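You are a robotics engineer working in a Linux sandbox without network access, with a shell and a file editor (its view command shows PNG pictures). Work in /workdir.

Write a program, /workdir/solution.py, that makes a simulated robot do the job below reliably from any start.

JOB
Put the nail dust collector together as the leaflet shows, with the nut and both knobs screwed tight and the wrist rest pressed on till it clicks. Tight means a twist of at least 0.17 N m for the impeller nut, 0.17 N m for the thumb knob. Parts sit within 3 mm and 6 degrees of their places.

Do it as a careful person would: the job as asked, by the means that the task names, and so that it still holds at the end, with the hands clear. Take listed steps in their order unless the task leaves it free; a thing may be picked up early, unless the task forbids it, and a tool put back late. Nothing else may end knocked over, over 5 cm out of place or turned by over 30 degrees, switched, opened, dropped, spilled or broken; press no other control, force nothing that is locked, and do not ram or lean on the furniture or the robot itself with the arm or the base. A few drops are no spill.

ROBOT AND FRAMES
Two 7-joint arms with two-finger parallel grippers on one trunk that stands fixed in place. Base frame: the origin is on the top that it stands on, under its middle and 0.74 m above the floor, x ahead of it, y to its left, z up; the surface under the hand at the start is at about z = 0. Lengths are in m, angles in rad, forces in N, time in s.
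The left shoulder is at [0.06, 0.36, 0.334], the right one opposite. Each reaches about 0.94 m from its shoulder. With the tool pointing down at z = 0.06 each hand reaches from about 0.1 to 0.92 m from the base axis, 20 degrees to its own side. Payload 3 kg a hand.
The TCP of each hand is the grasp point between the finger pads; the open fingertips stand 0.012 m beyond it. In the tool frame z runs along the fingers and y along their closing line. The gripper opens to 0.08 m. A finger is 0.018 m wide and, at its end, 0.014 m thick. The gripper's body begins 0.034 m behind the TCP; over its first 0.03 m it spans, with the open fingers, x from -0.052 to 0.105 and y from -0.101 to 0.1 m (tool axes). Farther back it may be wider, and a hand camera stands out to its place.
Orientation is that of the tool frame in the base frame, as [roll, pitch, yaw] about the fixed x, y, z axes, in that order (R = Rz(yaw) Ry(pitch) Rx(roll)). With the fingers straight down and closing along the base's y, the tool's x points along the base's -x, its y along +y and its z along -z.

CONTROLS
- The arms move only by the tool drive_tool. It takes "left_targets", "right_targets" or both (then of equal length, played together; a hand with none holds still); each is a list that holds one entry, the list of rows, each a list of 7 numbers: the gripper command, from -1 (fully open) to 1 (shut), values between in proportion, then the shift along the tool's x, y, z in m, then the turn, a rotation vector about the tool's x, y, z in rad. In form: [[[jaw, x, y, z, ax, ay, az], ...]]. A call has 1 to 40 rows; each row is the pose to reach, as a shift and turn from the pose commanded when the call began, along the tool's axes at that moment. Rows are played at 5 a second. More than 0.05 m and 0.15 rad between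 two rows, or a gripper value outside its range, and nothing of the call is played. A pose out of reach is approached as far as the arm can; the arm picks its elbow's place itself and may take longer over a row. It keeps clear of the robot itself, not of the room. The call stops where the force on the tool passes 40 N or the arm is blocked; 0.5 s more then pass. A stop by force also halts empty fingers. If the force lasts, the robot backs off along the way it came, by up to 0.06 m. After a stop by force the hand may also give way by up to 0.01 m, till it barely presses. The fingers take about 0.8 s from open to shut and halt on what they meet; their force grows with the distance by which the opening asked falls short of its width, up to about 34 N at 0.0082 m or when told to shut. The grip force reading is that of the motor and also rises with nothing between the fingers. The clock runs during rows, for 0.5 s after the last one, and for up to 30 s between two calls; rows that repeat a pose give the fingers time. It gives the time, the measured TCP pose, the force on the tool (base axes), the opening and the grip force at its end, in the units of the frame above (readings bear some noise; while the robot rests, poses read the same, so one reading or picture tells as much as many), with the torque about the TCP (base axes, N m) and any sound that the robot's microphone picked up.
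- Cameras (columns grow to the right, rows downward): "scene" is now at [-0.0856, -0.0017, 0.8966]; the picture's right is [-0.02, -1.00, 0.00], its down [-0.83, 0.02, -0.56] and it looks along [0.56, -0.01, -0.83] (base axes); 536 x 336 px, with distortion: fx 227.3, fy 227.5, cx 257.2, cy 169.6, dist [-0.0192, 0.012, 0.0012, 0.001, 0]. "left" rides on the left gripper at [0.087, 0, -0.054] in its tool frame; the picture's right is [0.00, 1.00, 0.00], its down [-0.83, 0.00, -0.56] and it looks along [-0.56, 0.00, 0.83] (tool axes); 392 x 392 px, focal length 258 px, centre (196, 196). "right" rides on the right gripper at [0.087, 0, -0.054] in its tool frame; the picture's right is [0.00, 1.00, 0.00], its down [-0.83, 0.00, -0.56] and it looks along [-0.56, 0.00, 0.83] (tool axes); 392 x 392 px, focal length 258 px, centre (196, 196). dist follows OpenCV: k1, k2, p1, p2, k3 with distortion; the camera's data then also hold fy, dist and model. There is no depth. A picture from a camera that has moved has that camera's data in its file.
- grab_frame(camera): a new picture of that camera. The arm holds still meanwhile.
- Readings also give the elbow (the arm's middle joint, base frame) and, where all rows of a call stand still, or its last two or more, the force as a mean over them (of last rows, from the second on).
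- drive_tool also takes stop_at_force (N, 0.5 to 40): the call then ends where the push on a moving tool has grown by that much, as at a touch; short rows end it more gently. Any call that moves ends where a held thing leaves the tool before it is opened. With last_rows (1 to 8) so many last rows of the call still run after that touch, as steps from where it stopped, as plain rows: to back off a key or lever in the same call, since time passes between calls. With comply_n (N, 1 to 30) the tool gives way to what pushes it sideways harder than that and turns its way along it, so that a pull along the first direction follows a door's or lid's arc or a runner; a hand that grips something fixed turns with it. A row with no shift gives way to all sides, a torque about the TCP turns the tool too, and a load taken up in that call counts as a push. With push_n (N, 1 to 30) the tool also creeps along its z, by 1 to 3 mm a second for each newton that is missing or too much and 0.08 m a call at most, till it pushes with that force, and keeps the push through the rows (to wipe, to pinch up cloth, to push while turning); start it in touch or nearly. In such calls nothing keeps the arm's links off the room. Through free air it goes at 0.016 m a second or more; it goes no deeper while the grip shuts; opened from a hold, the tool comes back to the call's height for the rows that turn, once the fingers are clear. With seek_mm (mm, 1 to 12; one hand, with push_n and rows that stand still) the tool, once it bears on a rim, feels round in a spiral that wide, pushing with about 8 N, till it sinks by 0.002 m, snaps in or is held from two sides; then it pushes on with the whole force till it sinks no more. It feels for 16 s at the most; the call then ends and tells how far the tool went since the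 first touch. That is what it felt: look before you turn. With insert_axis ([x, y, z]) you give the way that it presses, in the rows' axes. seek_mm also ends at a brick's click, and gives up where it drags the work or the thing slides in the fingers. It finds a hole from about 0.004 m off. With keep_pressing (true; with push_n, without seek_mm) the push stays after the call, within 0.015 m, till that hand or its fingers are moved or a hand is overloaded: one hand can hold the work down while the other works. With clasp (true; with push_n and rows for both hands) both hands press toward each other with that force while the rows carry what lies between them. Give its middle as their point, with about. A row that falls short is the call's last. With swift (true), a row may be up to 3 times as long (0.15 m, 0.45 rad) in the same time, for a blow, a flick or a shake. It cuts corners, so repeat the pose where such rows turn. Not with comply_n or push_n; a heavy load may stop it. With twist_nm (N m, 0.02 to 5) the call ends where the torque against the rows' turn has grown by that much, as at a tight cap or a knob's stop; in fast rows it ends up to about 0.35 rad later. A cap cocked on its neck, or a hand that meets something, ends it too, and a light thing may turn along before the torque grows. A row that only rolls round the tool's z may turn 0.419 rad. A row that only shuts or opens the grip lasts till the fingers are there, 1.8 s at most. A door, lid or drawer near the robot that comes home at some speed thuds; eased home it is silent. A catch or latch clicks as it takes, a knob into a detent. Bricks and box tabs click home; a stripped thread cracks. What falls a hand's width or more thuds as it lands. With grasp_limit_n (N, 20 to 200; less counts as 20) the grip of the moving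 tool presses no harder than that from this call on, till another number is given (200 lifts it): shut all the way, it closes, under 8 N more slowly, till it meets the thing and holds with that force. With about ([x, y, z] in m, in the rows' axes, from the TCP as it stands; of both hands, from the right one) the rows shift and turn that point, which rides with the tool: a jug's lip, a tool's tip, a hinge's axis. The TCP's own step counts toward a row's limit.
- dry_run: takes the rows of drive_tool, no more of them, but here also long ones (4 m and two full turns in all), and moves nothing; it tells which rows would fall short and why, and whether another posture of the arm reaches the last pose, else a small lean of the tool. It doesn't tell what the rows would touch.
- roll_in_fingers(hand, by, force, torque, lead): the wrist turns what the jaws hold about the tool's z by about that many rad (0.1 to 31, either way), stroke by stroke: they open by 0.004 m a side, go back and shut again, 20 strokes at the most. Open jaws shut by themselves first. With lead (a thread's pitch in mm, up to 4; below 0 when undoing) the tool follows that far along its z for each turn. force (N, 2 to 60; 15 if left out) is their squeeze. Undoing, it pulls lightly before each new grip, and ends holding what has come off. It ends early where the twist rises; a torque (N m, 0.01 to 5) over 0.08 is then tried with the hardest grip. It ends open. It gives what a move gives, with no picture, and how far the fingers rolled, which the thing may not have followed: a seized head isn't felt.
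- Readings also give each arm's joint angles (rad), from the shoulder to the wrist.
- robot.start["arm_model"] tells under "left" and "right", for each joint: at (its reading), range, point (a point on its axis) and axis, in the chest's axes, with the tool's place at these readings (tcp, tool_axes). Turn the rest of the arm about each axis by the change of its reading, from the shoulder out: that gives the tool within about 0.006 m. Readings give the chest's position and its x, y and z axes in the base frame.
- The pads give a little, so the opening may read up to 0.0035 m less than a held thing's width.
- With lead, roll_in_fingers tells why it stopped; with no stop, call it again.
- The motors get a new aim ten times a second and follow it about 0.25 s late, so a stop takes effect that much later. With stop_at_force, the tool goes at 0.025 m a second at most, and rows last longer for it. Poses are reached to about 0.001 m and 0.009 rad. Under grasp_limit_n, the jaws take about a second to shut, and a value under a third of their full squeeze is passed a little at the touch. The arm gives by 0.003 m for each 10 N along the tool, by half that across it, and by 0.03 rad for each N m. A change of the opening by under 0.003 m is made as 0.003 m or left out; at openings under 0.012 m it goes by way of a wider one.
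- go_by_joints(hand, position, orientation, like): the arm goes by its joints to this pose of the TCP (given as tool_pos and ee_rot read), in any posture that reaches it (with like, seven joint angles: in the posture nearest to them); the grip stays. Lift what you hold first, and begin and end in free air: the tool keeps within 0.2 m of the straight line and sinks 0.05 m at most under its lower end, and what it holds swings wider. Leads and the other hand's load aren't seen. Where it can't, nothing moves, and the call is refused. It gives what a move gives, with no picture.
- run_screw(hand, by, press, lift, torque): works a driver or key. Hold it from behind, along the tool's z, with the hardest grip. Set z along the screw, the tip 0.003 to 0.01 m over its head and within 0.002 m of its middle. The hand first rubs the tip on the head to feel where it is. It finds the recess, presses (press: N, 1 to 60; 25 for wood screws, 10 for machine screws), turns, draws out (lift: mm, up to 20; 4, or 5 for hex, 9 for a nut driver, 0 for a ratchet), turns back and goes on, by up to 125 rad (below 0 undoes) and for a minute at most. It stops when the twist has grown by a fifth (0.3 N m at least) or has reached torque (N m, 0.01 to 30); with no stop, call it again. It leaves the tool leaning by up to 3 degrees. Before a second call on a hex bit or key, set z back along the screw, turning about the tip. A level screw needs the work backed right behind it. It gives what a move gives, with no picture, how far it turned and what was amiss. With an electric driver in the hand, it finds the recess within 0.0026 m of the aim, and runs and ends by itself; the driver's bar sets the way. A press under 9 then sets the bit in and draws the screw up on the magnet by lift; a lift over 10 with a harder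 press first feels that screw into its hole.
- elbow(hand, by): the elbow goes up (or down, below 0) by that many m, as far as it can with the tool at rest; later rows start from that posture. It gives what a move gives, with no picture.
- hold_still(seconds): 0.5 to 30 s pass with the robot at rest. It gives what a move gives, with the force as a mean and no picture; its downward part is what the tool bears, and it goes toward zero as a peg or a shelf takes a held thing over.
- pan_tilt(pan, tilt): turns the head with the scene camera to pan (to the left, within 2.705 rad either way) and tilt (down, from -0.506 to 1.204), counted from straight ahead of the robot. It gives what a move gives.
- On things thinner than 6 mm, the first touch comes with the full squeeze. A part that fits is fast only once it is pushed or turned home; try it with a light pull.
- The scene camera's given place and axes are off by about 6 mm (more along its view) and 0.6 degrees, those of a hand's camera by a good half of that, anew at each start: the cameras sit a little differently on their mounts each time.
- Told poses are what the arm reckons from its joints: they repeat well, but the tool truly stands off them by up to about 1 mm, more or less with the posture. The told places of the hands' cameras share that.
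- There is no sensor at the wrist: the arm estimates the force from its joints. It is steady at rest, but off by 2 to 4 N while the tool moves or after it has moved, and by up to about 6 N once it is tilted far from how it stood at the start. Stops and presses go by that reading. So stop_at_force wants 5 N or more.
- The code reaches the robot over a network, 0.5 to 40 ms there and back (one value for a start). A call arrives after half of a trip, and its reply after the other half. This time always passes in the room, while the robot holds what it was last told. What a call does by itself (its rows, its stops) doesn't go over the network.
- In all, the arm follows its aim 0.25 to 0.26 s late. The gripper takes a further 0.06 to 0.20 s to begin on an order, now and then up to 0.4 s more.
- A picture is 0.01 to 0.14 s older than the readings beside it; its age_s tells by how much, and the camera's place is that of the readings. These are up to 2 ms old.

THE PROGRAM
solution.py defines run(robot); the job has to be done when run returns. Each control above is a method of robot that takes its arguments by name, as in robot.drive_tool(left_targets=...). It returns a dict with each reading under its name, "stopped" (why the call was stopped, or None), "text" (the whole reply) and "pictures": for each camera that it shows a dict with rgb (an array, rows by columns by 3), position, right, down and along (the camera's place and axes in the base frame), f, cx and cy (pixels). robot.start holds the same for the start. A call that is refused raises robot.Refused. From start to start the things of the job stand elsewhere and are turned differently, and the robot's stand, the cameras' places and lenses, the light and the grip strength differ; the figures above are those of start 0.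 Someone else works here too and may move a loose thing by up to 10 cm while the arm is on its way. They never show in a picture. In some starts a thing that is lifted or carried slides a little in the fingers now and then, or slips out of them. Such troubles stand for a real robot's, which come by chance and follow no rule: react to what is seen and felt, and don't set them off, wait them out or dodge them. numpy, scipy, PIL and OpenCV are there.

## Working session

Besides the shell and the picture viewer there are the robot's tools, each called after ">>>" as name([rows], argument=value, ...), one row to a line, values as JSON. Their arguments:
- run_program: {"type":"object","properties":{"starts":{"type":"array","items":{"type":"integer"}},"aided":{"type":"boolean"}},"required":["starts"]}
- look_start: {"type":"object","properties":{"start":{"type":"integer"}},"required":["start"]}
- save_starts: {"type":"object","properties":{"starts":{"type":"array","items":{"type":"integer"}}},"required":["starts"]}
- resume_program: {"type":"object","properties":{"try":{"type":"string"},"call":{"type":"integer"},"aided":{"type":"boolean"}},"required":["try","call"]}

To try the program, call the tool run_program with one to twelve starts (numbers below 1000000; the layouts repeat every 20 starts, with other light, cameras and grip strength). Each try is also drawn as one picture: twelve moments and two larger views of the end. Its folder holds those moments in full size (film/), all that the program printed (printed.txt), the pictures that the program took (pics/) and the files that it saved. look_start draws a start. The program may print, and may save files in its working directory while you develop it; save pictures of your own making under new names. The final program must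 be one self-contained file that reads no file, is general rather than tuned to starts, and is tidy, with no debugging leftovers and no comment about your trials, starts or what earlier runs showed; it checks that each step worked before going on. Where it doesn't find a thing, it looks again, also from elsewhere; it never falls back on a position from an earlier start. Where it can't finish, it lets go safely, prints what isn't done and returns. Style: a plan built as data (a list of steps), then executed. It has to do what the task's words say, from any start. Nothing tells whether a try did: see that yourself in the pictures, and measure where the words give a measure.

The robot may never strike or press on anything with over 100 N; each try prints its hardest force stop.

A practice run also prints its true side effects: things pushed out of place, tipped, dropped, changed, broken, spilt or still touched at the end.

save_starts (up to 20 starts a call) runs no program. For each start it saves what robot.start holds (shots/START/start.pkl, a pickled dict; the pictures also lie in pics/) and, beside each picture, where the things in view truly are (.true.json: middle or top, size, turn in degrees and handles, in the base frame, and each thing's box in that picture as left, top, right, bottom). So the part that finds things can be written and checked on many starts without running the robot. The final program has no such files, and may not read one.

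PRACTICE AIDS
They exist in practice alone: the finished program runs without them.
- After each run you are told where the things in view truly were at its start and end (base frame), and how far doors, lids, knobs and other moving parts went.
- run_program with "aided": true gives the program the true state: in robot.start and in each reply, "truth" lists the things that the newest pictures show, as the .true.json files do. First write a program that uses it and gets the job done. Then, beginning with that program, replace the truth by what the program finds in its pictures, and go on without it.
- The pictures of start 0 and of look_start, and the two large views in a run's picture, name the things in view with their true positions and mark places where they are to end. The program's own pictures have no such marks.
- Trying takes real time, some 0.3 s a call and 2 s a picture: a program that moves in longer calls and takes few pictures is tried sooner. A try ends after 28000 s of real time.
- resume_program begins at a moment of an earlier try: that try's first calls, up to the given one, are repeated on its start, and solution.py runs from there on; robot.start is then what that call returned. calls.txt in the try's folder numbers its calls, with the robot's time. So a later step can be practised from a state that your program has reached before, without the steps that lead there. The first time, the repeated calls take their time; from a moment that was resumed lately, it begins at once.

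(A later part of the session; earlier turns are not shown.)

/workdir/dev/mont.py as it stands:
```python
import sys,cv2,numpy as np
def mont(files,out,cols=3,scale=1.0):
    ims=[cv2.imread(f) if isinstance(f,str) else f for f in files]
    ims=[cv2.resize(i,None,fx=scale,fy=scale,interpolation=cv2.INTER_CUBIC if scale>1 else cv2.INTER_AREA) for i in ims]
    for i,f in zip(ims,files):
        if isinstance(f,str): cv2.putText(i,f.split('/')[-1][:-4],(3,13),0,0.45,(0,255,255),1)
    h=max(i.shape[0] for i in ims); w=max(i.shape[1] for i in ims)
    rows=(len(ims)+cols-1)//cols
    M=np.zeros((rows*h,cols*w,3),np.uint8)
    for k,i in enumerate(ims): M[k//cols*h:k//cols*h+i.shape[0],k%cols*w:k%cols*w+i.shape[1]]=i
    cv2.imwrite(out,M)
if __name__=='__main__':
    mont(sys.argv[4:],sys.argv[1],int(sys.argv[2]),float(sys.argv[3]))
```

```bash
cd /workdir && head -120 runs/014_start1/log.txt | cut -c1-260
```

```text
[   0    0.0] carry_out impeller
[   0    0.0] survey  
[   1    1.0]    drive l n2  (571.6 102.1 281.1 h-0.0 t0.0) f[-0.2, -0.5, 0.1] m[0.06, -0.02, -0.01] w80.0 q5-7[-0.016, 0.97, 0.476]~0.47 left joints allow a turn about the tool's z of: [4.189, -1.571]
[   2    2.7]    drive l n6  (589.0 289.1 347.6 h-0.3 t34.3) f[1.1, 2.8, 0.2] m[-0.26, 0.21, 0.05] w80.0 q5-7[0.072, 1.866, 0.094]~0.11 left joints allow a turn about the tool's z of: [3.84, -2.094]
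[   4    4.6]    drive l n7  (469.2 469.5 330.2 h0.0 t0.2) f[0.9, 0.3, -0.5] m[0.07, 0.01, -0.05] w80.0 q5-7[-0.089, 1.052, -0.19]~-0.26 left joints allow a turn about the tool's z of: [4.189, -2.443]
[   5    5.6]    drive r n2  (461.0 -314.1 336.5 h0.0 t0.1) f[-0.1, 0.0, 0.4] m[-0.01, -0.01, -0.02] w80.0 q5-7[0.035, 1.07, 0.086]~0.11 right joints allow a turn about the tool's z of: [2.793, -4.538]
[   6    7.7]    drive r n8  (560.9 -60.6 346.7 h-0.0 t34.4) f[-1.0, 1.0, -1.5] m[0.03, -0.12, -0.01] w80.0 q5-7[0.162, 1.85, 0.517]~0.50 right joints allow a turn about the tool's z of: [1.571, -4.887]
[   8   10.2]    drive r n9  (590.2 -350.6 347.0 h-0.1 t34.3) f[0.1, 0.3, -1.6] m[0.27, 0.15, -0.03] w80.0 q5-7[-0.01, 1.864, 0.033]~0.02 right joints allow a turn about the tool's z of: [2.094, -3.84]
[  10   11.9]    drive r n6  (469.7 -469.7 329.2 h0.1 t0.1) f[1.1, 2.0, -0.9] m[-0.04, 0.09, 0.12] w80.0 q5-7[-0.024, 1.044, -0.243]~-0.26 right joints allow a turn about the tool's z of: [2.443, -4.189]
[  10   11.9]   best [1, 2, 3] housing(510.1 -88.1 0.0 h91.3 t0.0) mid[532.1 -87.6  40. ] sup0.77 sc447.47 | next sup0.25 sc-111 t0 0.2s truth [([0.527, -0.087, 0.038], 91.0, 0)]
[  10   11.9]   best [1, 2, 3] leaflet(334.1 -36.5 0.0 h94.7 t0.0) mid[238.  -44.4 132.5] sup0.75 sc101.83 | next sup0.63 sc72 t0 0.1s truth []
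[  10   11.9]  -> survey impeller[ 479. -442.   13.] 0.75; filter[422. 310.  18.] 0.79; grille[628. 288.  18.] 0.69; wrist rest[ 660. -389.   14.] 0.84; nut or knob[ 629. -216.   18.] 0.81; nut or knob[ 525. -302.   18.] 0.80; nut or knob[ 472. -319.   18.] 0.
[  10   11.9] calibrate left
[  11   30.9]    drive l n16  (524.7 -87.6 189.6 h0.0 t0.3) f[0.3, 2.4, -0.7] m[-0.31, 0.26, 0.09] w80.0 q5-7[-0.169, 0.88, 0.873]~0.76 left joints allow a turn about the tool's z of: [4.887, -1.396]
[  13   34.1]    drive l n13  (524.7 -87.0 189.8 h-90.2 t0.2) f[1.3, -0.1, -1.2] m[0.17, 0.21, 0.03] w80.0 q5-7[-0.337, 0.899, -0.597]~-0.80 left joints allow a turn about the tool's z of: [3.316, -2.967]
[  15   37.3]    drive l n13  (524.4 -87.3 189.8 h179.8 t0.1) f[0.8, 0.5, 0.4] m[0.09, 0.17, 0.04] w80.0 q5-7[-0.532, 0.96, -2.051]~-2.38 left joints allow a turn about the tool's z of: [1.745, -4.538]
[  17   38.5]    drive l n3  (524.8 -87.9 119.4 h179.9 t0.1) f[0.4, 2.1, -0.9] m[-0.22, 0.23, -0.02] w80.0 q5-7[-0.621, 0.852, -1.998]~-2.38 left joints allow a turn about the tool's z of: [1.92, -4.887]
[  19   41.7]    drive l n13  (525.3 -87.8 119.6 h-89.9 t0.2) f[-0.4, 1.3, 0.5] m[0.0, 0.06, -0.02] w80.0 q5-7[-0.361, 0.778, -0.578]~-0.80 left joints allow a turn about the tool's z of: [3.491, -3.316]
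[  21   44.9]    drive l n13  (524.9 -87.5 120.2 h0.2 t0.0) f[1.5, 0.9, 0.3] m[-0.03, 0.29, 0.04] w80.0 q5-7[-0.124, 0.738, 0.848]~0.77 left joints allow a turn about the tool's z of: [5.061, -1.745]
[  22   44.9] measure_housing 
[  22   44.9]   fit [4, 5, 6, 7, 8, 9] housing(504.8 -87.5 4.7 h91.1 t0.0) mid[526.8 -87.1  44.7] sup0.85 sc1462.52 truth [([0.527, -0.087, 0.038], 91.0, 0)]
[  22   44.9]   fit [9] housing(504.8 -87.5 4.7 h91.1 t0.0) mid[526.8 -87.1  44.7] sup0.80 sc209.47 truth [([0.527, -0.087, 0.038], 91.0, 0)]
[  22   44.9] measure_housing 
[  22   44.9]   fit [4, 5, 6, 7, 8, 9] housing(504.8 -87.4 8.4 h90.9 t0.0) mid[526.8 -87.1  48.4] sup0.85 sc1471.44 truth [([0.527, -0.087, 0.038], 91.0, 0)]
[  22   44.9]   fit [9] housing(504.8 -87.4 8.4 h90.9 t0.0) mid[526.8 -87.1  48.4] sup0.80 sc211.21 truth [([0.527, -0.087, 0.038], 91.0, 0)]
[  23   46.5]    drive l n3  (524.8 -87.4 159.8 h0.1 t0.0) f[0.5, 0.8, 1.2] m[-0.07, 0.0, 0.08] w80.0 q5-7[-0.108, 0.81, 0.838]~0.77 left joints allow a turn about the tool's z of: [4.887, -1.745]
[  24   50.2]    drive l n16  (469.6 470.6 329.7 h0.1 t0.1) f[0.7, -1.2, 0.3] m[0.11, 0.07, 0.13] w80.0 q5-7[-0.126, 1.051, -0.159]~-0.26 left joints allow a turn about the tool's z of: [4.189, -2.443]
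[  24   50.2]  -> calibrate [ 1.14  3.99 -6.98] [-2.22 -1.    5.09]
[  24   50.2] calibrate right
[  25   53.2]    drive r n12  (519.6 -87.2 197.8 h-15.2 t0.1) f[0.6, 0.9, -1.3] m[0.06, -0.02, -0.02] w80.0 q5-7[-0.091, 0.738, 0.866]~0.80 right joints allow a turn about the tool's z of: [1.222, -5.061]
[  27   56.4]    drive r n13  (519.6 -87.0 198.4 h75.0 t0.2) f[-0.7, -0.1, -2.1] m[0.2, -0.06, 0.1] w80.0 q5-7[-0.133, 0.747, -0.679]~-0.77 right joints allow a turn about the tool's z of: [2.793, -3.491]
[  29   59.5]    drive r n13  (519.6 -87.4 198.1 h165.1 t0.1) f[-0.2, 1.1, -1.2] m[0.04, -0.01, 0.09] w80.0 q5-7[-0.202, 0.749, -2.203]~-2.34 right joints allow a turn about the tool's z of: [4.363, -1.92]
[  31   60.7]    drive r n3  (519.2 -86.9 128.2 h165.0 t0.1) f[0.1, 1.1, 0.2] m[-0.04, 0.03, 0.1] w80.0 q5-7[-0.387, 0.614, -2.073]~-2.34 right joints allow a turn about the tool's z of: [4.538, -1.92]
[  33   63.9]    drive r n13  (519.9 -87.0 128.1 h74.6 t0.3) f[0.9, 0.7, -1.5] m[-0.03, 0.2, 0.09] w80.0 q5-7[-0.204, 0.586, -0.625]~-0.77 right joints allow a turn about the tool's z of: [2.967, -3.491]
[  35   67.1]    drive r n13  (520.0 -87.1 128.2 h-15.0 t0.2) f[0.6, -0.1, -1.0] m[0.03, -0.01, -0.09] w80.0 q5-7[-0.072, 0.579, 0.846]~0.80 right joints allow a turn about the tool's z of: [1.396, -5.061]
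[  36   67.1] measure_housing 
[  36   67.1]   fit [10, 11, 12, 13, 14, 15] housing(505.8 -87.3 4.8 h91.2 t0.0) mid[527.8 -86.9  44.8] sup0.83 sc1473.73 truth [([0.527, -0.087, 0.038], 91.0, 0)]
[  36   67.1]   fit [15] housing(505.8 -87.3 4.8 h91.2 t0.0) mid[527.8 -86.9  44.8] sup0.80 sc228.92 truth [([0.527, -0.087, 0.038], 91.0, 0)]
[  36   67.1] measure_housing 
[  36   67.1]   fit [10, 11, 12, 13, 14, 15] housing(505.8 -87.3 4.9 h91.1 t0.0) mid[527.8 -86.9  44.9] sup0.83 sc1470.33 truth [([0.527, -0.087, 0.038], 91.0, 0)]
[  36   67.1]   fit [15] housing(505.8 -87.3 4.9 h91.1 t0.0) mid[527.8 -86.9  44.9] sup0.80 sc228.52 truth [([0.527, -0.087, 0.038], 91.0, 0)]
[  37   68.5]    drive r n2  (520.0 -86.7 160.4 h-14.9 t0.1) f[0.4, 0.3, -0.8] m[0.11, 0.05, -0.04] w80.0 q5-7[-0.052, 0.651, 0.833]~0.80 right joints allow a turn about the tool's z of: [1.222, -5.061]
[  38   71.5]    drive r n12  (470.0 -470.1 329.9 h-0.1 t0.2) f[-0.8, 0.1, -1.0] m[0.11, -0.14, -0.04] w80.0 q5-7[-0.108, 1.049, -0.173]~-0.26 right joints allow a turn about the tool's z of: [2.443, -4.189]
[  38   71.5]  -> calibrate [-1.12 -2.17 -1.94] [-0.08  5.02  4.06]
[  38   71.5] survey  
[  39   72.5]    drive l n2  (469.7 470.3 330.2 h0.1 t0.0) f[2.2, 1.4, -1.5] m[-0.07, 0.27, 0.09] w80.0 q5-7[-0.126, 1.051, -0.159]~-0.26 left joints allow a turn about the tool's z of: [4.189, -2.443]
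[  40   74.5]    drive l n7  (589.7 288.8 347.6 h-0.0 t34.3) f[0.6, 3.3, -1.0] m[-0.22, 0.3, 0.13] w80.0 q5-7[0.086, 1.871, 0.082]~0.12 left joints allow a turn about the tool's z of: [3.84, -2.094]
[  42   76.5]    drive l n7  (469.9 470.1 330.4 h-0.1 t0.1) f[0.3, -0.6, -0.9] m[0.2, 0.08, 0.01] w80.0 q5-7[-0.122, 1.051, -0.166]~-0.26 left joints allow a turn about the tool's z of: [4.189, -2.443]
[  43   77.4]    drive r n2  (470.0 -470.0 329.7 h-0.1 t0.1) f[0.8, 0.7, -0.4] m[-0.02, -0.04, -0.01] w80.0 q5-7[-0.108, 1.049, -0.173]~-0.26 right joints allow a turn about the tool's z of: [2.443, -4.189]
[  44   80.4]    drive r n12  (560.9 -60.3 347.3 h-0.0 t34.5) f[-0.1, -0.1, -2.2] m[0.22, -0.04, -0.13] w80.0 q5-7[0.211, 1.862, 0.482]~0.51 right joints allow a turn about the tool's z of: [1.745, -4.887]
[  46   82.8]    drive r n9  (590.6 -350.6 346.9 h-0.1 t34.4) f[0.2, 0.6, -2.5] m[0.11, 0.2, -0.08] w80.0 q5-7[0.019, 1.868, 0.005]~0.02 right joints allow a turn about the tool's z of: [2.094, -3.665]
[  48   84.5]    drive r n6  (469.6 -469.8 329.4 h0.1 t0.1) f[2.0, 0.9, -0.5] m[-0.12, 0.05, -0.01] w80.0 q5-7[-0.075, 1.049, -0.202]~-0.26 right joints allow a turn about the tool's z of: [2.443, -4.189]
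[  48   84.5]   best [16, 17, 18] housing(508.4 -86.5 0.0 h90.9 t0.0) mid[530.4 -86.1  40. ] sup0.66 sc334.70 | next sup0.25 sc-109 t0 0.1s truth [([0.527, -0.087, 0.038], 91.0, 0)]
[  48   84.5]   best [16, 17, 18] leaflet(331.5 -37.5 0.0 h94.7 t0.0) mid[235.4 -45.4 132.5] sup0.65 sc77.26 | next sup0.64 sc73 t0 0.1s truth []
[  48   84.5]  -> survey impeller[ 476. -440.   13.] 0.74; filter[427. 312.  18.] 0.77; grille[635. 290.  18.] 0.69; wrist rest[ 659. -390.   14.] 0.87; nut or knob[ 521. -301.   18.] 0.78; nut or knob[ 628. -215.   18.] 0.78; nut or knob[ 469. -317.   18.] 0.
[  48   84.5]   shade impeller [ 476. -440.   13.] 0.97
[  48   84.5] inspect right impeller(476.3 -439.8 3.0 h0.0 t0.0) mid[ 476.3 -439.8   13. ] sup0.00 sc0.74 impeller
[  49   95.6]    drive r n7  (475.5 -439.7 159.2 h-45.2 t0.2) f[1.3, 0.6, -0.7] m[0.01, 0.16, -0.02] w80.0 q5-7[0.0, 0.534, 0.599]~0.60 right joints allow a turn about the tool's z of: [1.396, -4.189]
[  50   96.8]    drive r n3  (475.3 -440.0 87.0 h-45.2 t0.2) f[1.1, 1.1, -1.2] m[-0.03, 0.09, -0.07] w80.0 q5-7[0.04, 0.321, 0.567]~0.59 right joints allow a turn about the tool's z of: [2.269, -5.061]
[  52   99.9]    drive r n13  (476.3 -439.6 86.9 h45.2 t0.1) f[-0.2, 0.9, -1.1] m[-0.03, -0.02, 0.05] w80.0 q5-7[-0.089, 0.33, -0.913]~-0.98 right joints allow a turn about the tool's z of: [3.84, -3.491]
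[  54  103.1]    drive r n13  (476.4 -439.8 86.4 h135.0 t0.2) f[0.1, 0.2, -0.1] m[0.04, 0.04, 0.07] w80.0 q5-7[-0.229, 0.337, -2.381]~-2.54 right joints allow a turn about the tool's z of: [5.411, -1.92]
[  55  103.1]   best [19, 20, 21] impeller(474.4 -439.4 10.8 h-0.0 t0.3) mid[ 474.4 -439.4   20.8] sup0.87 sc759.17 | next [] 0.1s truth [([0.474, -0.439, 0.016], -37.0, 0)]
[  55  103.1]  -> inspect impeller(474.4 -439.4 10.8 h-0.0 t0.3) mid[ 474.4 -439.4   20.8] sup0.87 sc759.17
[  55  103.1] pick right impeller(474.4 -439.4 10.8 h-0.0 t0.3) mid[ 474.4 -439.4   20.8] sup0.87 sc759.17 
[  56  104.1]    drive r n2  (474.0 -439.0 73.1 h135.0 t0.2) f[0.2, 0.9, -0.9] m[0.02, -0.06, 0.12] w80.0 q5-7[-0.281, 0.302, -2.339]~-2.54 right joints allow a turn about the tool's z of: [5.411, -1.92]
[  57  104.1]   fit [19, 20, 21, 22] impeller(474.4 -439.4 10.7 h0.0 t0.4) mid[ 474.4 -439.3   20.7] sup0.87 sc998.85 truth [([0.474, -0.439, 0.016], -37.0, 0)]
[  57  104.1]   fit [22] impeller(474.4 -439.4 10.7 h0.0 t0.4) mid[ 474.4 -439.3   20.7] sup0.84 sc240.40 truth [([0.474, -0.439, 0.016], -37.0, 0)]
[  58  105.5]    drive r n2  (473.9 -439.0 73.1 h135.0 t0.2) f[0.1, 1.0, -1.1] m[0.02, -0.07, 0.12] w39.9 q5-7[-0.281, 0.3, -2.339]~-2.54 right joints allow a turn about the tool's z of: [5.411, -1.92]
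[  59  107.3]    drive r n6 {'stop_at_force': 7} (474.4 -439.0 53.0 h134.9 t0.2) f[0.8, 1.0, -1.9] m[-0.06, 0.17, 0.02] w39.9 q5-7[-0.358, 0.253, -2.281]~-2.54 right joints allow a turn about the tool's z of: [5.411, -1.92]
[  60  108.4]    drive r n3 {'stop_at_force': 7} (474.3 -438.6 42.3 h135.0 t0.2) f[0.9, 1.1, -0.1] m[0.04, 0.0, 0.03] w39.9 q5-7[-0.394, 0.229, -2.253]~-2.54 right joints allow a turn about the tool's z of: [5.411, -1.92]
[  61  109.3]    drive r n2 {'stop_at_force': 7} (474.2 -439.4 37.3 h135.0 t0.6) f[0.7, 0.4, -0.9] m[0.13, -0.02, 0.11] w39.9 q5-7[-0.424, 0.215, -2.224]~-2.52 right joints allow a turn about the tool's z of: [5.411, -1.92]
[  62  110.2]    drive r n2 {'stop_at_force': 7} (474.2 -439.4 33.3 h135.0 t0.6) f[0.5, 0.9, -0.7] m[0.06, 0.18, 0.05] w39.9 q5-7[-0.436, 0.206, -2.215]~-2.52 right joints allow a turn about the tool's z of: [5.411, -1.92]
[  63  111.6]    drive r n2  (474.2 -439.4 33.3 h135.0 t0.7) f[0.6, 1.3, -0.5] m[0.03, 0.19, 0.05] w26.5 q5-7[-0.436, 0.206, -2.215]~-2.52 right joints allow a turn about the tool's z of: [5.411, -1.92]
[  64  112.5]    drive r n2  (474.3 -439.7 62.9 h135.0 t0.6) f[-1.1, 1.3, -2.2] m[-0.13, -0.18, 0.03] w26.5 q5-7[-0.344, 0.276, -2.288]~-2.52 right joints allow a turn about the tool's z of: [5.411, -1.92]
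[  64  112.5]  -> pick True load (-0.0 0.0 22.6 h0.0 t0.2)
[  64  112.5] insert right impeller
[  65  113.9]    drive r n4  (474.5 -439.3 160.2 h135.0 t0.7) f[0.4, 0.6, -2.3] m[0.08, -0.15, -0.07] w26.5 q5-7[0.03, 0.543, -2.562]~-2.53 right joints allow a turn about the tool's z of: [5.411, -1.047]
[  66  116.4]    drive r n10  (508.7 -86.2 160.0 h165.1 t0.1) f[1.1, 0.9, -0.1] m[-0.04, 0.08, 0.01] w26.5 q5-7[-0.288, 0.66, -2.131]~-2.33 right joints allow a turn about the tool's z of: [4.363, -1.92]
[  67  117.5]    drive r n3  (508.0 -86.5 104.6 h165.1 t0.1) f[-0.2, 1.5, -0.8] m[-0.01, -0.06, -0.11] w26.5 q5-7[-0.443, 0.559, -2.023]~-2.33 right joints allow a turn about the tool's z of: [5.061, -1.92]
[  69  120.7]    drive r n13  (508.1 -86.4 104.4 h75.2 t0.2) f[0.5, 0.9, -1.0] m[0.02, -0.07, -0.1] w26.5 q5-7[-0.225, 0.52, -0.606]~-0.77 right joints allow a turn about the tool's z of: [3.491, -3.491]
[  71  123.9]    drive r n13  (508.2 -86.3 104.4 h-15.1 t0.2) f[0.8, 0.3, -1.5] m[0.18, 0.08, -0.03] w26.5 q5-7[-0.045, 0.511, 0.845]~0.81 right joints allow a turn about the tool's z of: [1.92, -5.061]
[  72  123.9] check_load right 
[  72  123.9]   fit [23, 24, 25] impeller(-0.1 -0.6 22.6 h0.0 t179.8) mid[-0.  -0.6 12.6] sup0.69 sc379.76 truth [([0.508, -0.086, 0.087], 173.0, 1)]
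[  72  123.9]   best [23, 24, 25] impeller(-0.5 -0.4 22.4 h0.0 t179.7) mid[-0.5 -0.4 12.4] sup0.85 sc548.07 | next sup0.49 sc149 t170 0.3s truth [([0.508, -0.086, 0.087], 173.0, 1)]
[  72  123.9]  -> check_load (-0.5 -0.4 22.4 h0.0 t0.3)
[  72  123.9] measure_housing 
[  72  123.9]   fit [23, 24, 25] housing(505.9 -87.2 4.9 h91.0 t0.0) mid[527.9 -86.8  44.9] sup0.82 sc409.05 truth [([0.527, -0.087, 0.038], 91.0, 0)]
[  72  123.9]   fit [25] housing(505.9 -87.2 4.9 h91.0 t0.0) mid[527.9 -86.8  44.9] sup0.82 sc174.17 truth [([0.527, -0.087, 0.038], 91.0, 0)]
[  72  123.9] SETBACK there is no room to set the impeller on its seat
[  72  123.9] let_go
[  73  125.4]    drive l n2  (470.0 469.8 330.3 h-0.1 t0.1) f[1.4, 0.5, -0.6] m[0.08, 0.28, 0.09] w80.0 q5-7[-0.122, 1.052, -0.164]~-0.26 left joints allow a turn about the tool's z of: [4.189, -2.443]
[  74  126.3]    drive r n2  (508.4 -86.7 144.7 h-15.1 t0.2) f[0.1, -0.2, -0.9] m[0.06, 0.08, 0.01] w26.5 q5-7[-0.031, 0.604, 0.833]~0.81 right joints allow a turn about the tool's z of: [1.396, -5.061]
[  74  126.3] put_down right 
[  75  127.3]    drive r n2  (508.2 -87.2 159.8 h-15.1 t0.2) f[1.2, 0.5, -1.3] m[0.24, 0.1, -0.08] w26.5 q5-7[-0.026, 0.639, 0.829]~0.81 right joints allow a turn about the tool's z of: [1.222, -5.061]
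[  76  131.8]    drive r n20  (473.8 -439.9 159.2 h134.6 t0.7) f[-0.3, 1.2, -1.7] m[0.03, -0.05, 0.03] w26.5 q5-7[-0.049, 0.534, -2.501]~-2.52 right joints allow a turn about the tool's z of: [4.538, -1.047]
[  77  133.2]    drive r n4  (474.5 -439.6 62.2 h135.1 t0.7) f[0.3, 0.8, -1.0] m[0.08, -0.08, -0.05] w26.5 q5-7[0.113, 0.253, -2.623]~-2.52 right joints allow a turn about the tool's z of: [5.411, -1.92]
[  78  137.2]    drive r n21 {'stop_at_force': 7} (475.5 -439.8 33.0 h135.1 t0.7) f[0.3, 1.1, -1.8] m[0.02, -0.2, -0.06] w26.5 q5-7[0.148, 0.178, -2.649]~-2.52 right joints allow a turn about the tool's z of: [5.411, -1.92] | stopped in row 17 (right hand): th
[  79  138.1]    drive r n2  (474.3 -440.0 33.5 h135.1 t0.7) f[0.6, 1.5, -1.7] m[-0.05, -0.12, -0.02] w26.5 q5-7[0.147, 0.178, -2.649]~-2.52 right joints allow a turn about the tool's z of: [5.411, -1.92]
[  80  139.2]    drive r n2  (474.4 -440.1 33.3 h135.1 t0.7) f[0.5, 1.6, -1.2] m[-0.02, -0.1, 0.04] w38.4 q5-7[0.147, 0.178, -2.649]~-2.52 right joints allow a turn about the tool's z of: [5.411, -1.92]
[  81  140.3]    drive r n3  (474.2 -439.0 73.6 h135.1 t0.8) f[1.2, 0.7, -0.4] m[0.17, 0.1, 0.07] w38.4 q5-7[0.082, 0.281, -2.599]~-2.52 right joints allow a turn about the tool's z of: [5.411, -1.92]
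[  82  141.7]    drive r n4  (474.4 -439.3 160.4 h135.1 t0.8) f[-0.3, 1.7, -1.4] m[-0.08, -0.07, -0.15] w38.4 q5-7[-0.047, 0.538, -2.508]~-2.53 right joints allow a turn about the tool's z of: [4.538, -1.047]
[  83  145.8]    drive r n18  (468.6 -470.7 329.9 h-0.1 t0.3) f[0.5, 1.4, -1.6] m[-0.14, 0.12, -0.14] w38.4 q5-7[0.005, 1.04, -0.265]~-0.26 right joints allow a turn about the tool's z of: [2.443, -4.189]
[  83  145.8] carry_out impeller
[  83  145.8] survey  
[  84  146.7]    drive l n2  (470.0 469.8 330.3 h-0.1 t0.1) f[0.4, 0.6, 0.0] m[0.05, 0.19, 0.12] w80.0 q5-7[-0.122, 1.052, -0.164]~-0.26 left joints allow a turn about the tool's z of: [4.189, -2.443]
[  85  148.8]    drive l n7  (589.0 288.5 347.2 h0.1 t34.3) f[-0.2, 3.2, -1.3] m[-0.27, 0.31, 0.2] w80.0 q5-7[0.086, 1.866, 0.087]~0.12 left joints allow a turn about the tool's z of: [3.84, -2.094]
[  87  150.8]    drive l n7  (469.6 470.3 329.9 h-0.1 t0.1) f[2.0, 0.2, -0.5] m[0.01, 0.19, -0.01] w80.0 q5-7[-0.115, 1.051, -0.171]~-0.26 left joints allow a turn about the tool's z of: [4.189, -2.443]
[  88  152.1]    drive r n2  (469.1 -470.3 329.6 h0.0 t0.3) f[0.3, 0.7, -1.8] m[-0.04, -0.12, -0.06] w79.6 q5-7[0.005, 1.038, -0.267]~-0.27 right joints allow a turn about the tool's z of: [2.443, -4.189]
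[  89  155.1]    drive r n12  (560.1 -60.0 347.5 h-0.1 t34.0) f[-1.0, 0.9, -1.7] m[0.08, -0.09, 0.16] w79.6 q5-7[0.119, 1.834, 0.55]~0.51 right joints allow a turn about the tool's z of: [1.571, -4.887]
[  91  157.6]    drive r n9  (589.9 -351.1 347.6 h-0.2 t34.0) f[-0.3, 2.0, -1.8] m[0.08, -0.13, -0.07] w79.6 q5-7[-0.035, 1.859, 0.058]~0.02 right joints allow a turn about the tool's z of: [2.094, -3.84]
[  93  159.4]    drive r n6  (469.3 -470.4 329.6 h0.1 t0.2) f[0.6, 1.1, -1.9] m[0.04, -0.15, -0.04] w79.6 q5-7[0.03, 1.042, -0.29]~-0.26 right joints allow a turn about the tool's z of: [3.142, -4.189]
[  93  159.4]   best [26, 27, 28] housing(508.7 -86.8 -0.0 h90.9 t0.0) mid[530.7 -86.4  40. ] sup0.66 sc338.63 | next sup0.25 sc-109 t0 0.1s truth [([0.527, -0.087, 0.038], 91.0, 0)]
[  93  159.4]   best [26, 27, 28] leaflet(331.3 -35.2 0.0 h94.6 t0.0) mid[235.1 -42.9 132.5] sup0.65 sc76.78 | next sup0.49 sc38 t0 0.1s truth []
[  93  159.4]  -> survey impeller[ 476. -442.   13.] 0.73; filter[426. 310.  18.] 0.77; grille[637. 291.  18.] 0.68; wrist rest[ 659. -390.   14.] 0.85; nut or knob[ 629. -211.   18.] 0.80; nut or knob[ 521. -301.   18.] 0.76; nut or knob[ 469. -317.   18.] 0.
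[  93  159.4]   shade impeller [ 476. -442.   13.] 0.97
[  93  159.4] inspect right impeller(476.0 -441.9 3.0 h0.0 t0.0) mid[ 476.  -441.9   13. ] sup0.00 sc0.73 impeller
[  94  172.6]    drive r n8  (475.3 -441.4 86.7 h-45.0 t0.1) f[0.3, 2.6, -1.8] m[-0.16, 0.04, 0.07] w79.6 q5-7[-0.077, 0.33, 0.646]~0.59 right joints allow a turn about the tool's z of: [1.571, -5.061]
[  96  175.8]    drive r n13  (475.4 -442.0 87.2 h44.9 t0.2) f[1.2, 1.8, -1.2] m[-0.09, 0.14, -0.02] w79.6 q5-7[-0.19, 0.33, -0.841]~-0.99 right joints allow a turn about the tool's z of: [3.142, -3.491]
[  98  178.9]    drive r n13  (475.2 -442.2 86.8 h135.1 t0.1) f[0.5, 1.0, -0.8] m[-0.07, -0.08, -0.01] w79.6 q5-7[-0.389, 0.354, -2.272]~-2.55 right joints allow a turn about the tool's z of: [4.712, -1.92]
[  99  178.9]   best [29, 30, 31] impeller(474.6 -440.5 10.9 h-0.0 t0.4) mid[ 474.6 -440.4   20.9] sup0.85 sc732.65 | next [] 0.1s truth [([0.474, -0.44, 0.016], -36.0, 0)]
```

```bash
cd /workdir && cat dev/off.py; grep -v "^\[.*\]    drive" runs/014_start12/log.txt | cut -c1-230 | head -40; grep -n -B12 -A3 "passed its limit" runs/014_start12/log.txt | cut -c1-200 | sed 's/right joints.*\]//' | head -40
```

```text
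"""Offline helpers: load saved pictures as Views, draw overlays."""
import sys,json,glob,time,cv2,numpy as np
sys.path.insert(0,'dev')
from mont import mont
np.set_printoptions(precision=2,suppress=True,linewidth=220)
exec(''.join(open(f).read() for f in sorted(glob.glob('src/[123]_*.py'))))
CAM=frame([85.5,0.4,-53.8],np.array([[0,1,0],[-0.8268,0,-0.5625],[-0.5625,0,0.8268]]).T)
class FakeArm:
    def __init__(s): s.mount=np.eye(4); s.opening=80
def load(path,arm,opening=80):
    j=json.load(open(path+'.json')); j['rgb']=cv2.imread(path+'.png')[...,::-1].copy()
    arm.pose=frame(1000*np.array(j['position']),np.column_stack([j['right'],j['down'],j['along']]))@inv(CAM); arm.opening=opening
    v=View(j,arm); v.name=path; return v
NAMES={'collector housing':HOUSING,'fan impeller':IMPELLER,'pleated filter':FILTER,'top grille':GRILLE,'impeller nut':NUT,'thumb knob':KNOB,'wrist rest':REST,'dust collector leaflet':LEAFLET}
def truths(lists):
    o={}
    for v in lists:
        for t in v or []:
            if t['name'] in NAMES: o[(t['name'],tuple(t['centre']))]=(NAMES[t['name']],1000*np.array(t['centre']),t['yaw'],t['tilt'])
    return list(o.values())
def overlay(v,things,S=2,crop=None,others=()):
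    im=cv2.resize(v.rgb.clip(0,255).astype(np.uint8)[...,::-1],None,fx=S,fy=S,interpolation=cv2.INTER_CUBIC); im=(255*(im/255.)**0.8).astype(np.uint8)
    for c in cv2.findContours(cv2.resize(np.uint8(v.free),None,fx=S,fy=S),cv2.RETR_LIST,cv2.CHAIN_APPROX_SIMPLE)[0]: cv2.polylines(im,[c],True,(255,255,0),1)
    for t in things:
        P,off,sl,cl=match(t,v,[o for o in others if o is not t],2)
        for q,o,c in zip((v.project(P)+0.5)*S-0.5,off,cl):
            cv2.circle(im,(int(q[0]*16),int(q[1]*16)),14,(0,255,0) if abs(o)<1 and c>.5 else (0,0,255),-1,cv2.LINE_AA,4)
    if crop:
        c=(v.project(things[0].middle)*S).astype(int); h=crop*S//2; im=cv2.copyMakeBorder(im,h,h,h,h,0)[max(c[1],0):c[1]+2*h,max(c[0],0):c[0]+2*h]
    return im
[   0    0.0] carry_out impeller
[   0    0.0] survey  
[  10   11.4]   best [1, 2, 3] housing(434.4 1.1 0.0 h88.3 t0.0) mid[456.4   0.5  40. ] sup0.67 sc340.56 | next sup0.24 sc-107 t0 0.2s truth [([0.455, 0.004, 0.038], 88.0, 0)]
[  10   11.4]   best [1, 2, 3] leaflet(304.1 33.5 0.0 h89.9 t0.0) mid[207.6  33.6 132.5] sup0.65 sc64.38 | next sup0.45 sc21 t0 0.1s truth []
[  10   11.4]  -> survey impeller[ 379. -175.   13.] 0.84; filter[428. 307.  18.] 0.80; grille[579. 312.  18.] 0.62; wrist rest[ 557. -300.   14.] 0.89; nut or knob[ 494. -236.   18.] 0.80; nut or knob[ 460. -176.   18.] 0.69; nut
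[  10   11.4] calibrate left
[  22   43.5] measure_housing 
[  22   43.5]   fit [4, 5, 6, 7, 8, 9] housing(433.3 5.2 2.9 h88.2 t0.0) mid[455.3   4.5  42.9] sup0.85 sc1397.77 truth [([0.455, 0.004, 0.038], 88.0, 0)]
[  22   43.5]   fit [9] housing(433.3 5.2 2.9 h88.2 t0.0) mid[455.3   4.5  42.9] sup0.80 sc212.18 truth [([0.455, 0.004, 0.038], 88.0, 0)]
[  22   43.5] measure_housing 
[  22   43.5]   fit [4, 5, 6, 7, 8, 9] housing(433.3 5.2 0.0 h88.0 t0.0) mid[455.3   4.5  40. ] sup0.85 sc1389.73 truth [([0.455, 0.004, 0.038], 88.0, 0)]
[  22   43.5]   fit [9] housing(433.3 5.2 0.0 h88.0 t0.0) mid[455.3   4.5  40. ] sup0.80 sc208.32 truth [([0.455, 0.004, 0.038], 88.0, 0)]
[  24   48.4]  -> calibrate [ 0.85 -4.    4.61] [-2.22 -2.1   6.03]
[  24   48.4] calibrate right
[  36   65.6] measure_housing 
[  36   65.6]   fit [10, 11, 12, 13, 14, 15] housing(432.2 5.3 -2.9 h88.3 t0.0) mid[454.2   4.7  37.1] sup0.80 sc1358.89 truth [([0.455, 0.004, 0.038], 88.0, 0)]
[  36   65.6]   fit [15] housing(432.2 5.3 -2.9 h88.3 t0.0) mid[454.2   4.7  37.1] sup0.78 sc217.95 truth [([0.455, 0.004, 0.038], 88.0, 0)]
[  36   65.6] measure_housing 
[  36   65.6]   fit [10, 11, 12, 13, 14, 15] housing(432.2 5.3 -3.2 h88.3 t0.0) mid[454.2   4.7  36.8] sup0.81 sc1361.99 truth [([0.455, 0.004, 0.038], 88.0, 0)]
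[  36   65.6]   fit [15] housing(432.2 5.3 -3.2 h88.3 t0.0) mid[454.2   4.7  36.8] sup0.78 sc217.53 truth [([0.455, 0.004, 0.038], 88.0, 0)]
[  38   70.3]  -> calibrate [ 3.92 -3.43 -1.53] [-0.61 -0.9   0.71]
[  38   70.3] survey  
[  48   83.3]   best [16, 17, 18] housing(431.2 4.6 0.0 h88.2 t0.0) mid[453.2   3.9  40. ] sup0.79 sc455.78 | next sup0.31 sc-42 t0 0.1s truth [([0.455, 0.004, 0.038], 88.0, 0)]
[  48   83.3]   best [16, 17, 18] leaflet(301.0 36.6 0.0 h89.7 t0.0) mid[204.5  37.1 132.5] sup0.85 sc106.74 | next sup0.59 sc45 t0 0.1s truth []
[  48   83.3]  -> survey impeller[ 375. -170.   13.] 0.85; filter[426. 307.  18.] 0.83; grille[575. 312.  18.] 0.66; wrist rest[ 553. -296.   14.] 0.88; nut or knob[ 492. -228.   18.] 0.80; nut or knob[ 456. -174.   18.] 0.71; nut
[  48   83.3]   shade impeller [ 375. -170.   13.] 0.51
[  48   83.3] inspect right impeller(375.1 -169.9 3.0 h0.0 t0.0) mid[ 375.1 -169.9   13. ] sup0.00 sc0.85 impeller
[  55  102.5]   best [19, 20, 21] impeller(376.8 -170.7 2.8 h0.0 t0.7) mid[ 376.9 -170.7   12.8] sup0.84 sc708.04 | next [] 0.1s truth [([0.378, -0.171, 0.016], 77.0, 0)]
[  55  102.5]  -> inspect impeller(376.8 -170.7 2.8 h0.0 t0.7) mid[ 376.9 -170.7   12.8] sup0.84 sc708.04
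[  55  102.5] pick right impeller(376.8 -170.7 2.8 h0.0 t0.7) mid[ 376.9 -170.7   12.8] sup0.84 sc708.04 
[  57  106.6]   fit [19, 20, 21, 22] impeller(376.9 -170.8 2.8 h0.0 t0.7) mid[ 377.  -170.8   12.8] sup0.83 sc931.64 truth [([0.378, -0.171, 0.016], 77.0, 0)]
[  57  106.6]   fit [22] impeller(376.9 -170.8 2.8 h0.0 t0.7) mid[ 377.  -170.8   12.8] sup0.81 sc228.18 truth [([0.378, -0.171, 0.016], 77.0, 0)]
[  65  115.8]  -> pick True load (-0.1 0.0 25.9 h0.0 t0.0)
[  65  115.8] insert right impeller
[  73  126.4] check_load right 
[  73  126.4]   fit [23, 24, 25] impeller(-0.1 -0.1 25.9 h0.0 t180.0) mid[-0.1 -0.1 15.9] sup0.78 sc477.71 truth [([0.432, 0.004, 0.12], -149.0, 1)]
[  73  126.4]   best [23, 24, 25] impeller(-0.6 -0.1 26.1 h0.0 t179.3) mid[-0.5 -0.1 16.1] sup0.82 sc525.12 | next sup0.58 sc255 t175 0.3s truth [([0.432, 0.004, 0.12], -149.0, 1)]
[  73  126.4]  -> check_load (-0.1 -0.1 25.9 h0.0 t0.0)
[  73  126.4] measure_housing 
[  73  126.4]   fit [23, 24, 25] housing(432.2 5.2 -3.1 h88.3 t0.0) mid[454.2   4.5  36.9] sup0.80 sc438.80 truth [([0.455, 0.004, 0.038], 88.0, 0)]
239-[ 190  339.5]    drive r n13  (376.4 -169.5 86.8 h165.0 t0.2) f[1.6, 0.4, 0.5] m[-0.14, 0.24, -0.01] w79.6 q5-7[1.182, 0.632, -3.152]~-2.34 right joints allow a turn about the tool's z of: [3.316,
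240-[ 191  339.5]   best [49, 50, 51] impeller(378.1 -170.9 2.8 h-0.0 t0.5) mid[ 378.2 -170.9   12.8] sup0.83 sc695.75 | next [] 0.1s truth [([0.379, -0.172, 0.016], 77.0, 0)]
241-[ 191  339.5]  -> inspect impeller(378.1 -170.9 2.8 h-0.0 t0.5) mid[ 378.2 -170.9   12.8] sup0.83 sc695.75
242-[ 191  339.5] pick right impeller(378.1 -170.9 2.8 h-0.0 t0.5) mid[ 378.2 -170.9   12.8] sup0.83 sc695.75 
243-[ 192  343.6]    drive r n17  (379.3 -171.2 64.9 h45.0 t0.7) f[0.0, 2.3, -0.7] m[-0.28, 0.13, 0.07] w79.6 q5-7[1.41, 0.834, -1.18]~-0.27 right joints allow a turn about the tool's z of: [1.745, -3
244-[ 193  343.6]   fit [49, 50, 51, 52] impeller(378.2 -170.9 2.8 h-0.0 t0.5) mid[ 378.3 -170.9   12.8] sup0.83 sc932.38 truth [([0.379, -0.172, 0.016], 77.0, 0)]
245-[ 193  343.6]   fit [52] impeller(378.2 -170.9 2.8 h-0.0 t0.5) mid[ 378.3 -170.9   12.8] sup0.83 sc236.42 truth [([0.379, -0.172, 0.016], 77.0, 0)]
246-[ 194  345.0]    drive r n2  (379.3 -171.1 64.9 h45.0 t0.7) f[0.0, 2.3, -0.7] m[-0.29, 0.11, 0.08] w39.8 q5-7[1.41, 0.834, -1.18]~-0.27 right joints allow a turn about the tool's z of: [1.745, -3.
247-[ 195  346.5]    drive r n5 {'stop_at_force': 7} (379.2 -170.6 44.4 h45.0 t0.7) f[0.9, 0.5, 0.4] m[-0.15, 0.06, 0.15] w39.8 q5-7[1.477, 0.815, -1.216]~-0.27 right joints allow a turn about the too
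248-[ 196  347.6]    drive r n3 {'stop_at_force': 7} (378.7 -171.8 33.4 h45.0 t0.7) f[-0.4, 0.1, 0.1] m[-0.03, 0.01, 0.05] w39.8 q5-7[1.517, 0.808, -1.239]~-0.28 right joints allow a turn about the to
249-[ 197  348.6]    drive r n2 {'stop_at_force': 7} (378.1 -170.2 28.8 h45.1 t0.3) f[-1.3, 0.2, 0.8] m[-0.1, -0.11, -0.08] w39.8 q5-7[1.534, 0.799, -1.241]~-0.26 right joints allow a turn about the t
250-[ 198  349.8]    drive r n2 {'stop_at_force': 7} (379.0 -170.6 27.0 h45.0 t0.1) f[-1.5, 1.1, 1.6] m[-0.19, -0.12, 0.05] w39.8 q5-7[1.541, 0.798, -1.244]~-0.25 right joints allow a turn about the t
251:[ 199  350.4]    drive r n2  (378.9 -170.7 27.0 h45.0 t0.2) f[-0.9, 0.2, 2.3] m[-0.18, -0.06, 0.13] w39.8 q5-7[1.541, 0.798, -1.244]~-0.25 right joints allow a turn about the tool's z of: [3.316, 
252:[ 199  350.4] SETBACK the right arm was stopped: stopped in row 1 (right hand): the force on the tool passed its limit at 40 N (the readings are from after the stop); the commanded pose is now the
253-[ 199  350.4] let_go
254-[ 200  351.3]    drive l n2  (469.5 469.4 330.2 h0.1 t0.4) f[0.6, -0.3, 0.9] m[0.05, 0.02, 0.18] w79.9 q5-7[-0.223, 1.068, -0.077]~-0.25 left joints allow a turn about the tool's z of: [4.189, -2.
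255-[ 201  352.2]    drive r n2  (378.5 -170.8 66.9 h45.0 t0.1) f[0.3, 0.8, 0.6] m[0.1, 0.03, 0.1] w39.8 q5-7[1.401, 0.817, -1.171]~-0.25 right joints allow a turn about the tool's z of: [1.745, -3.14
```

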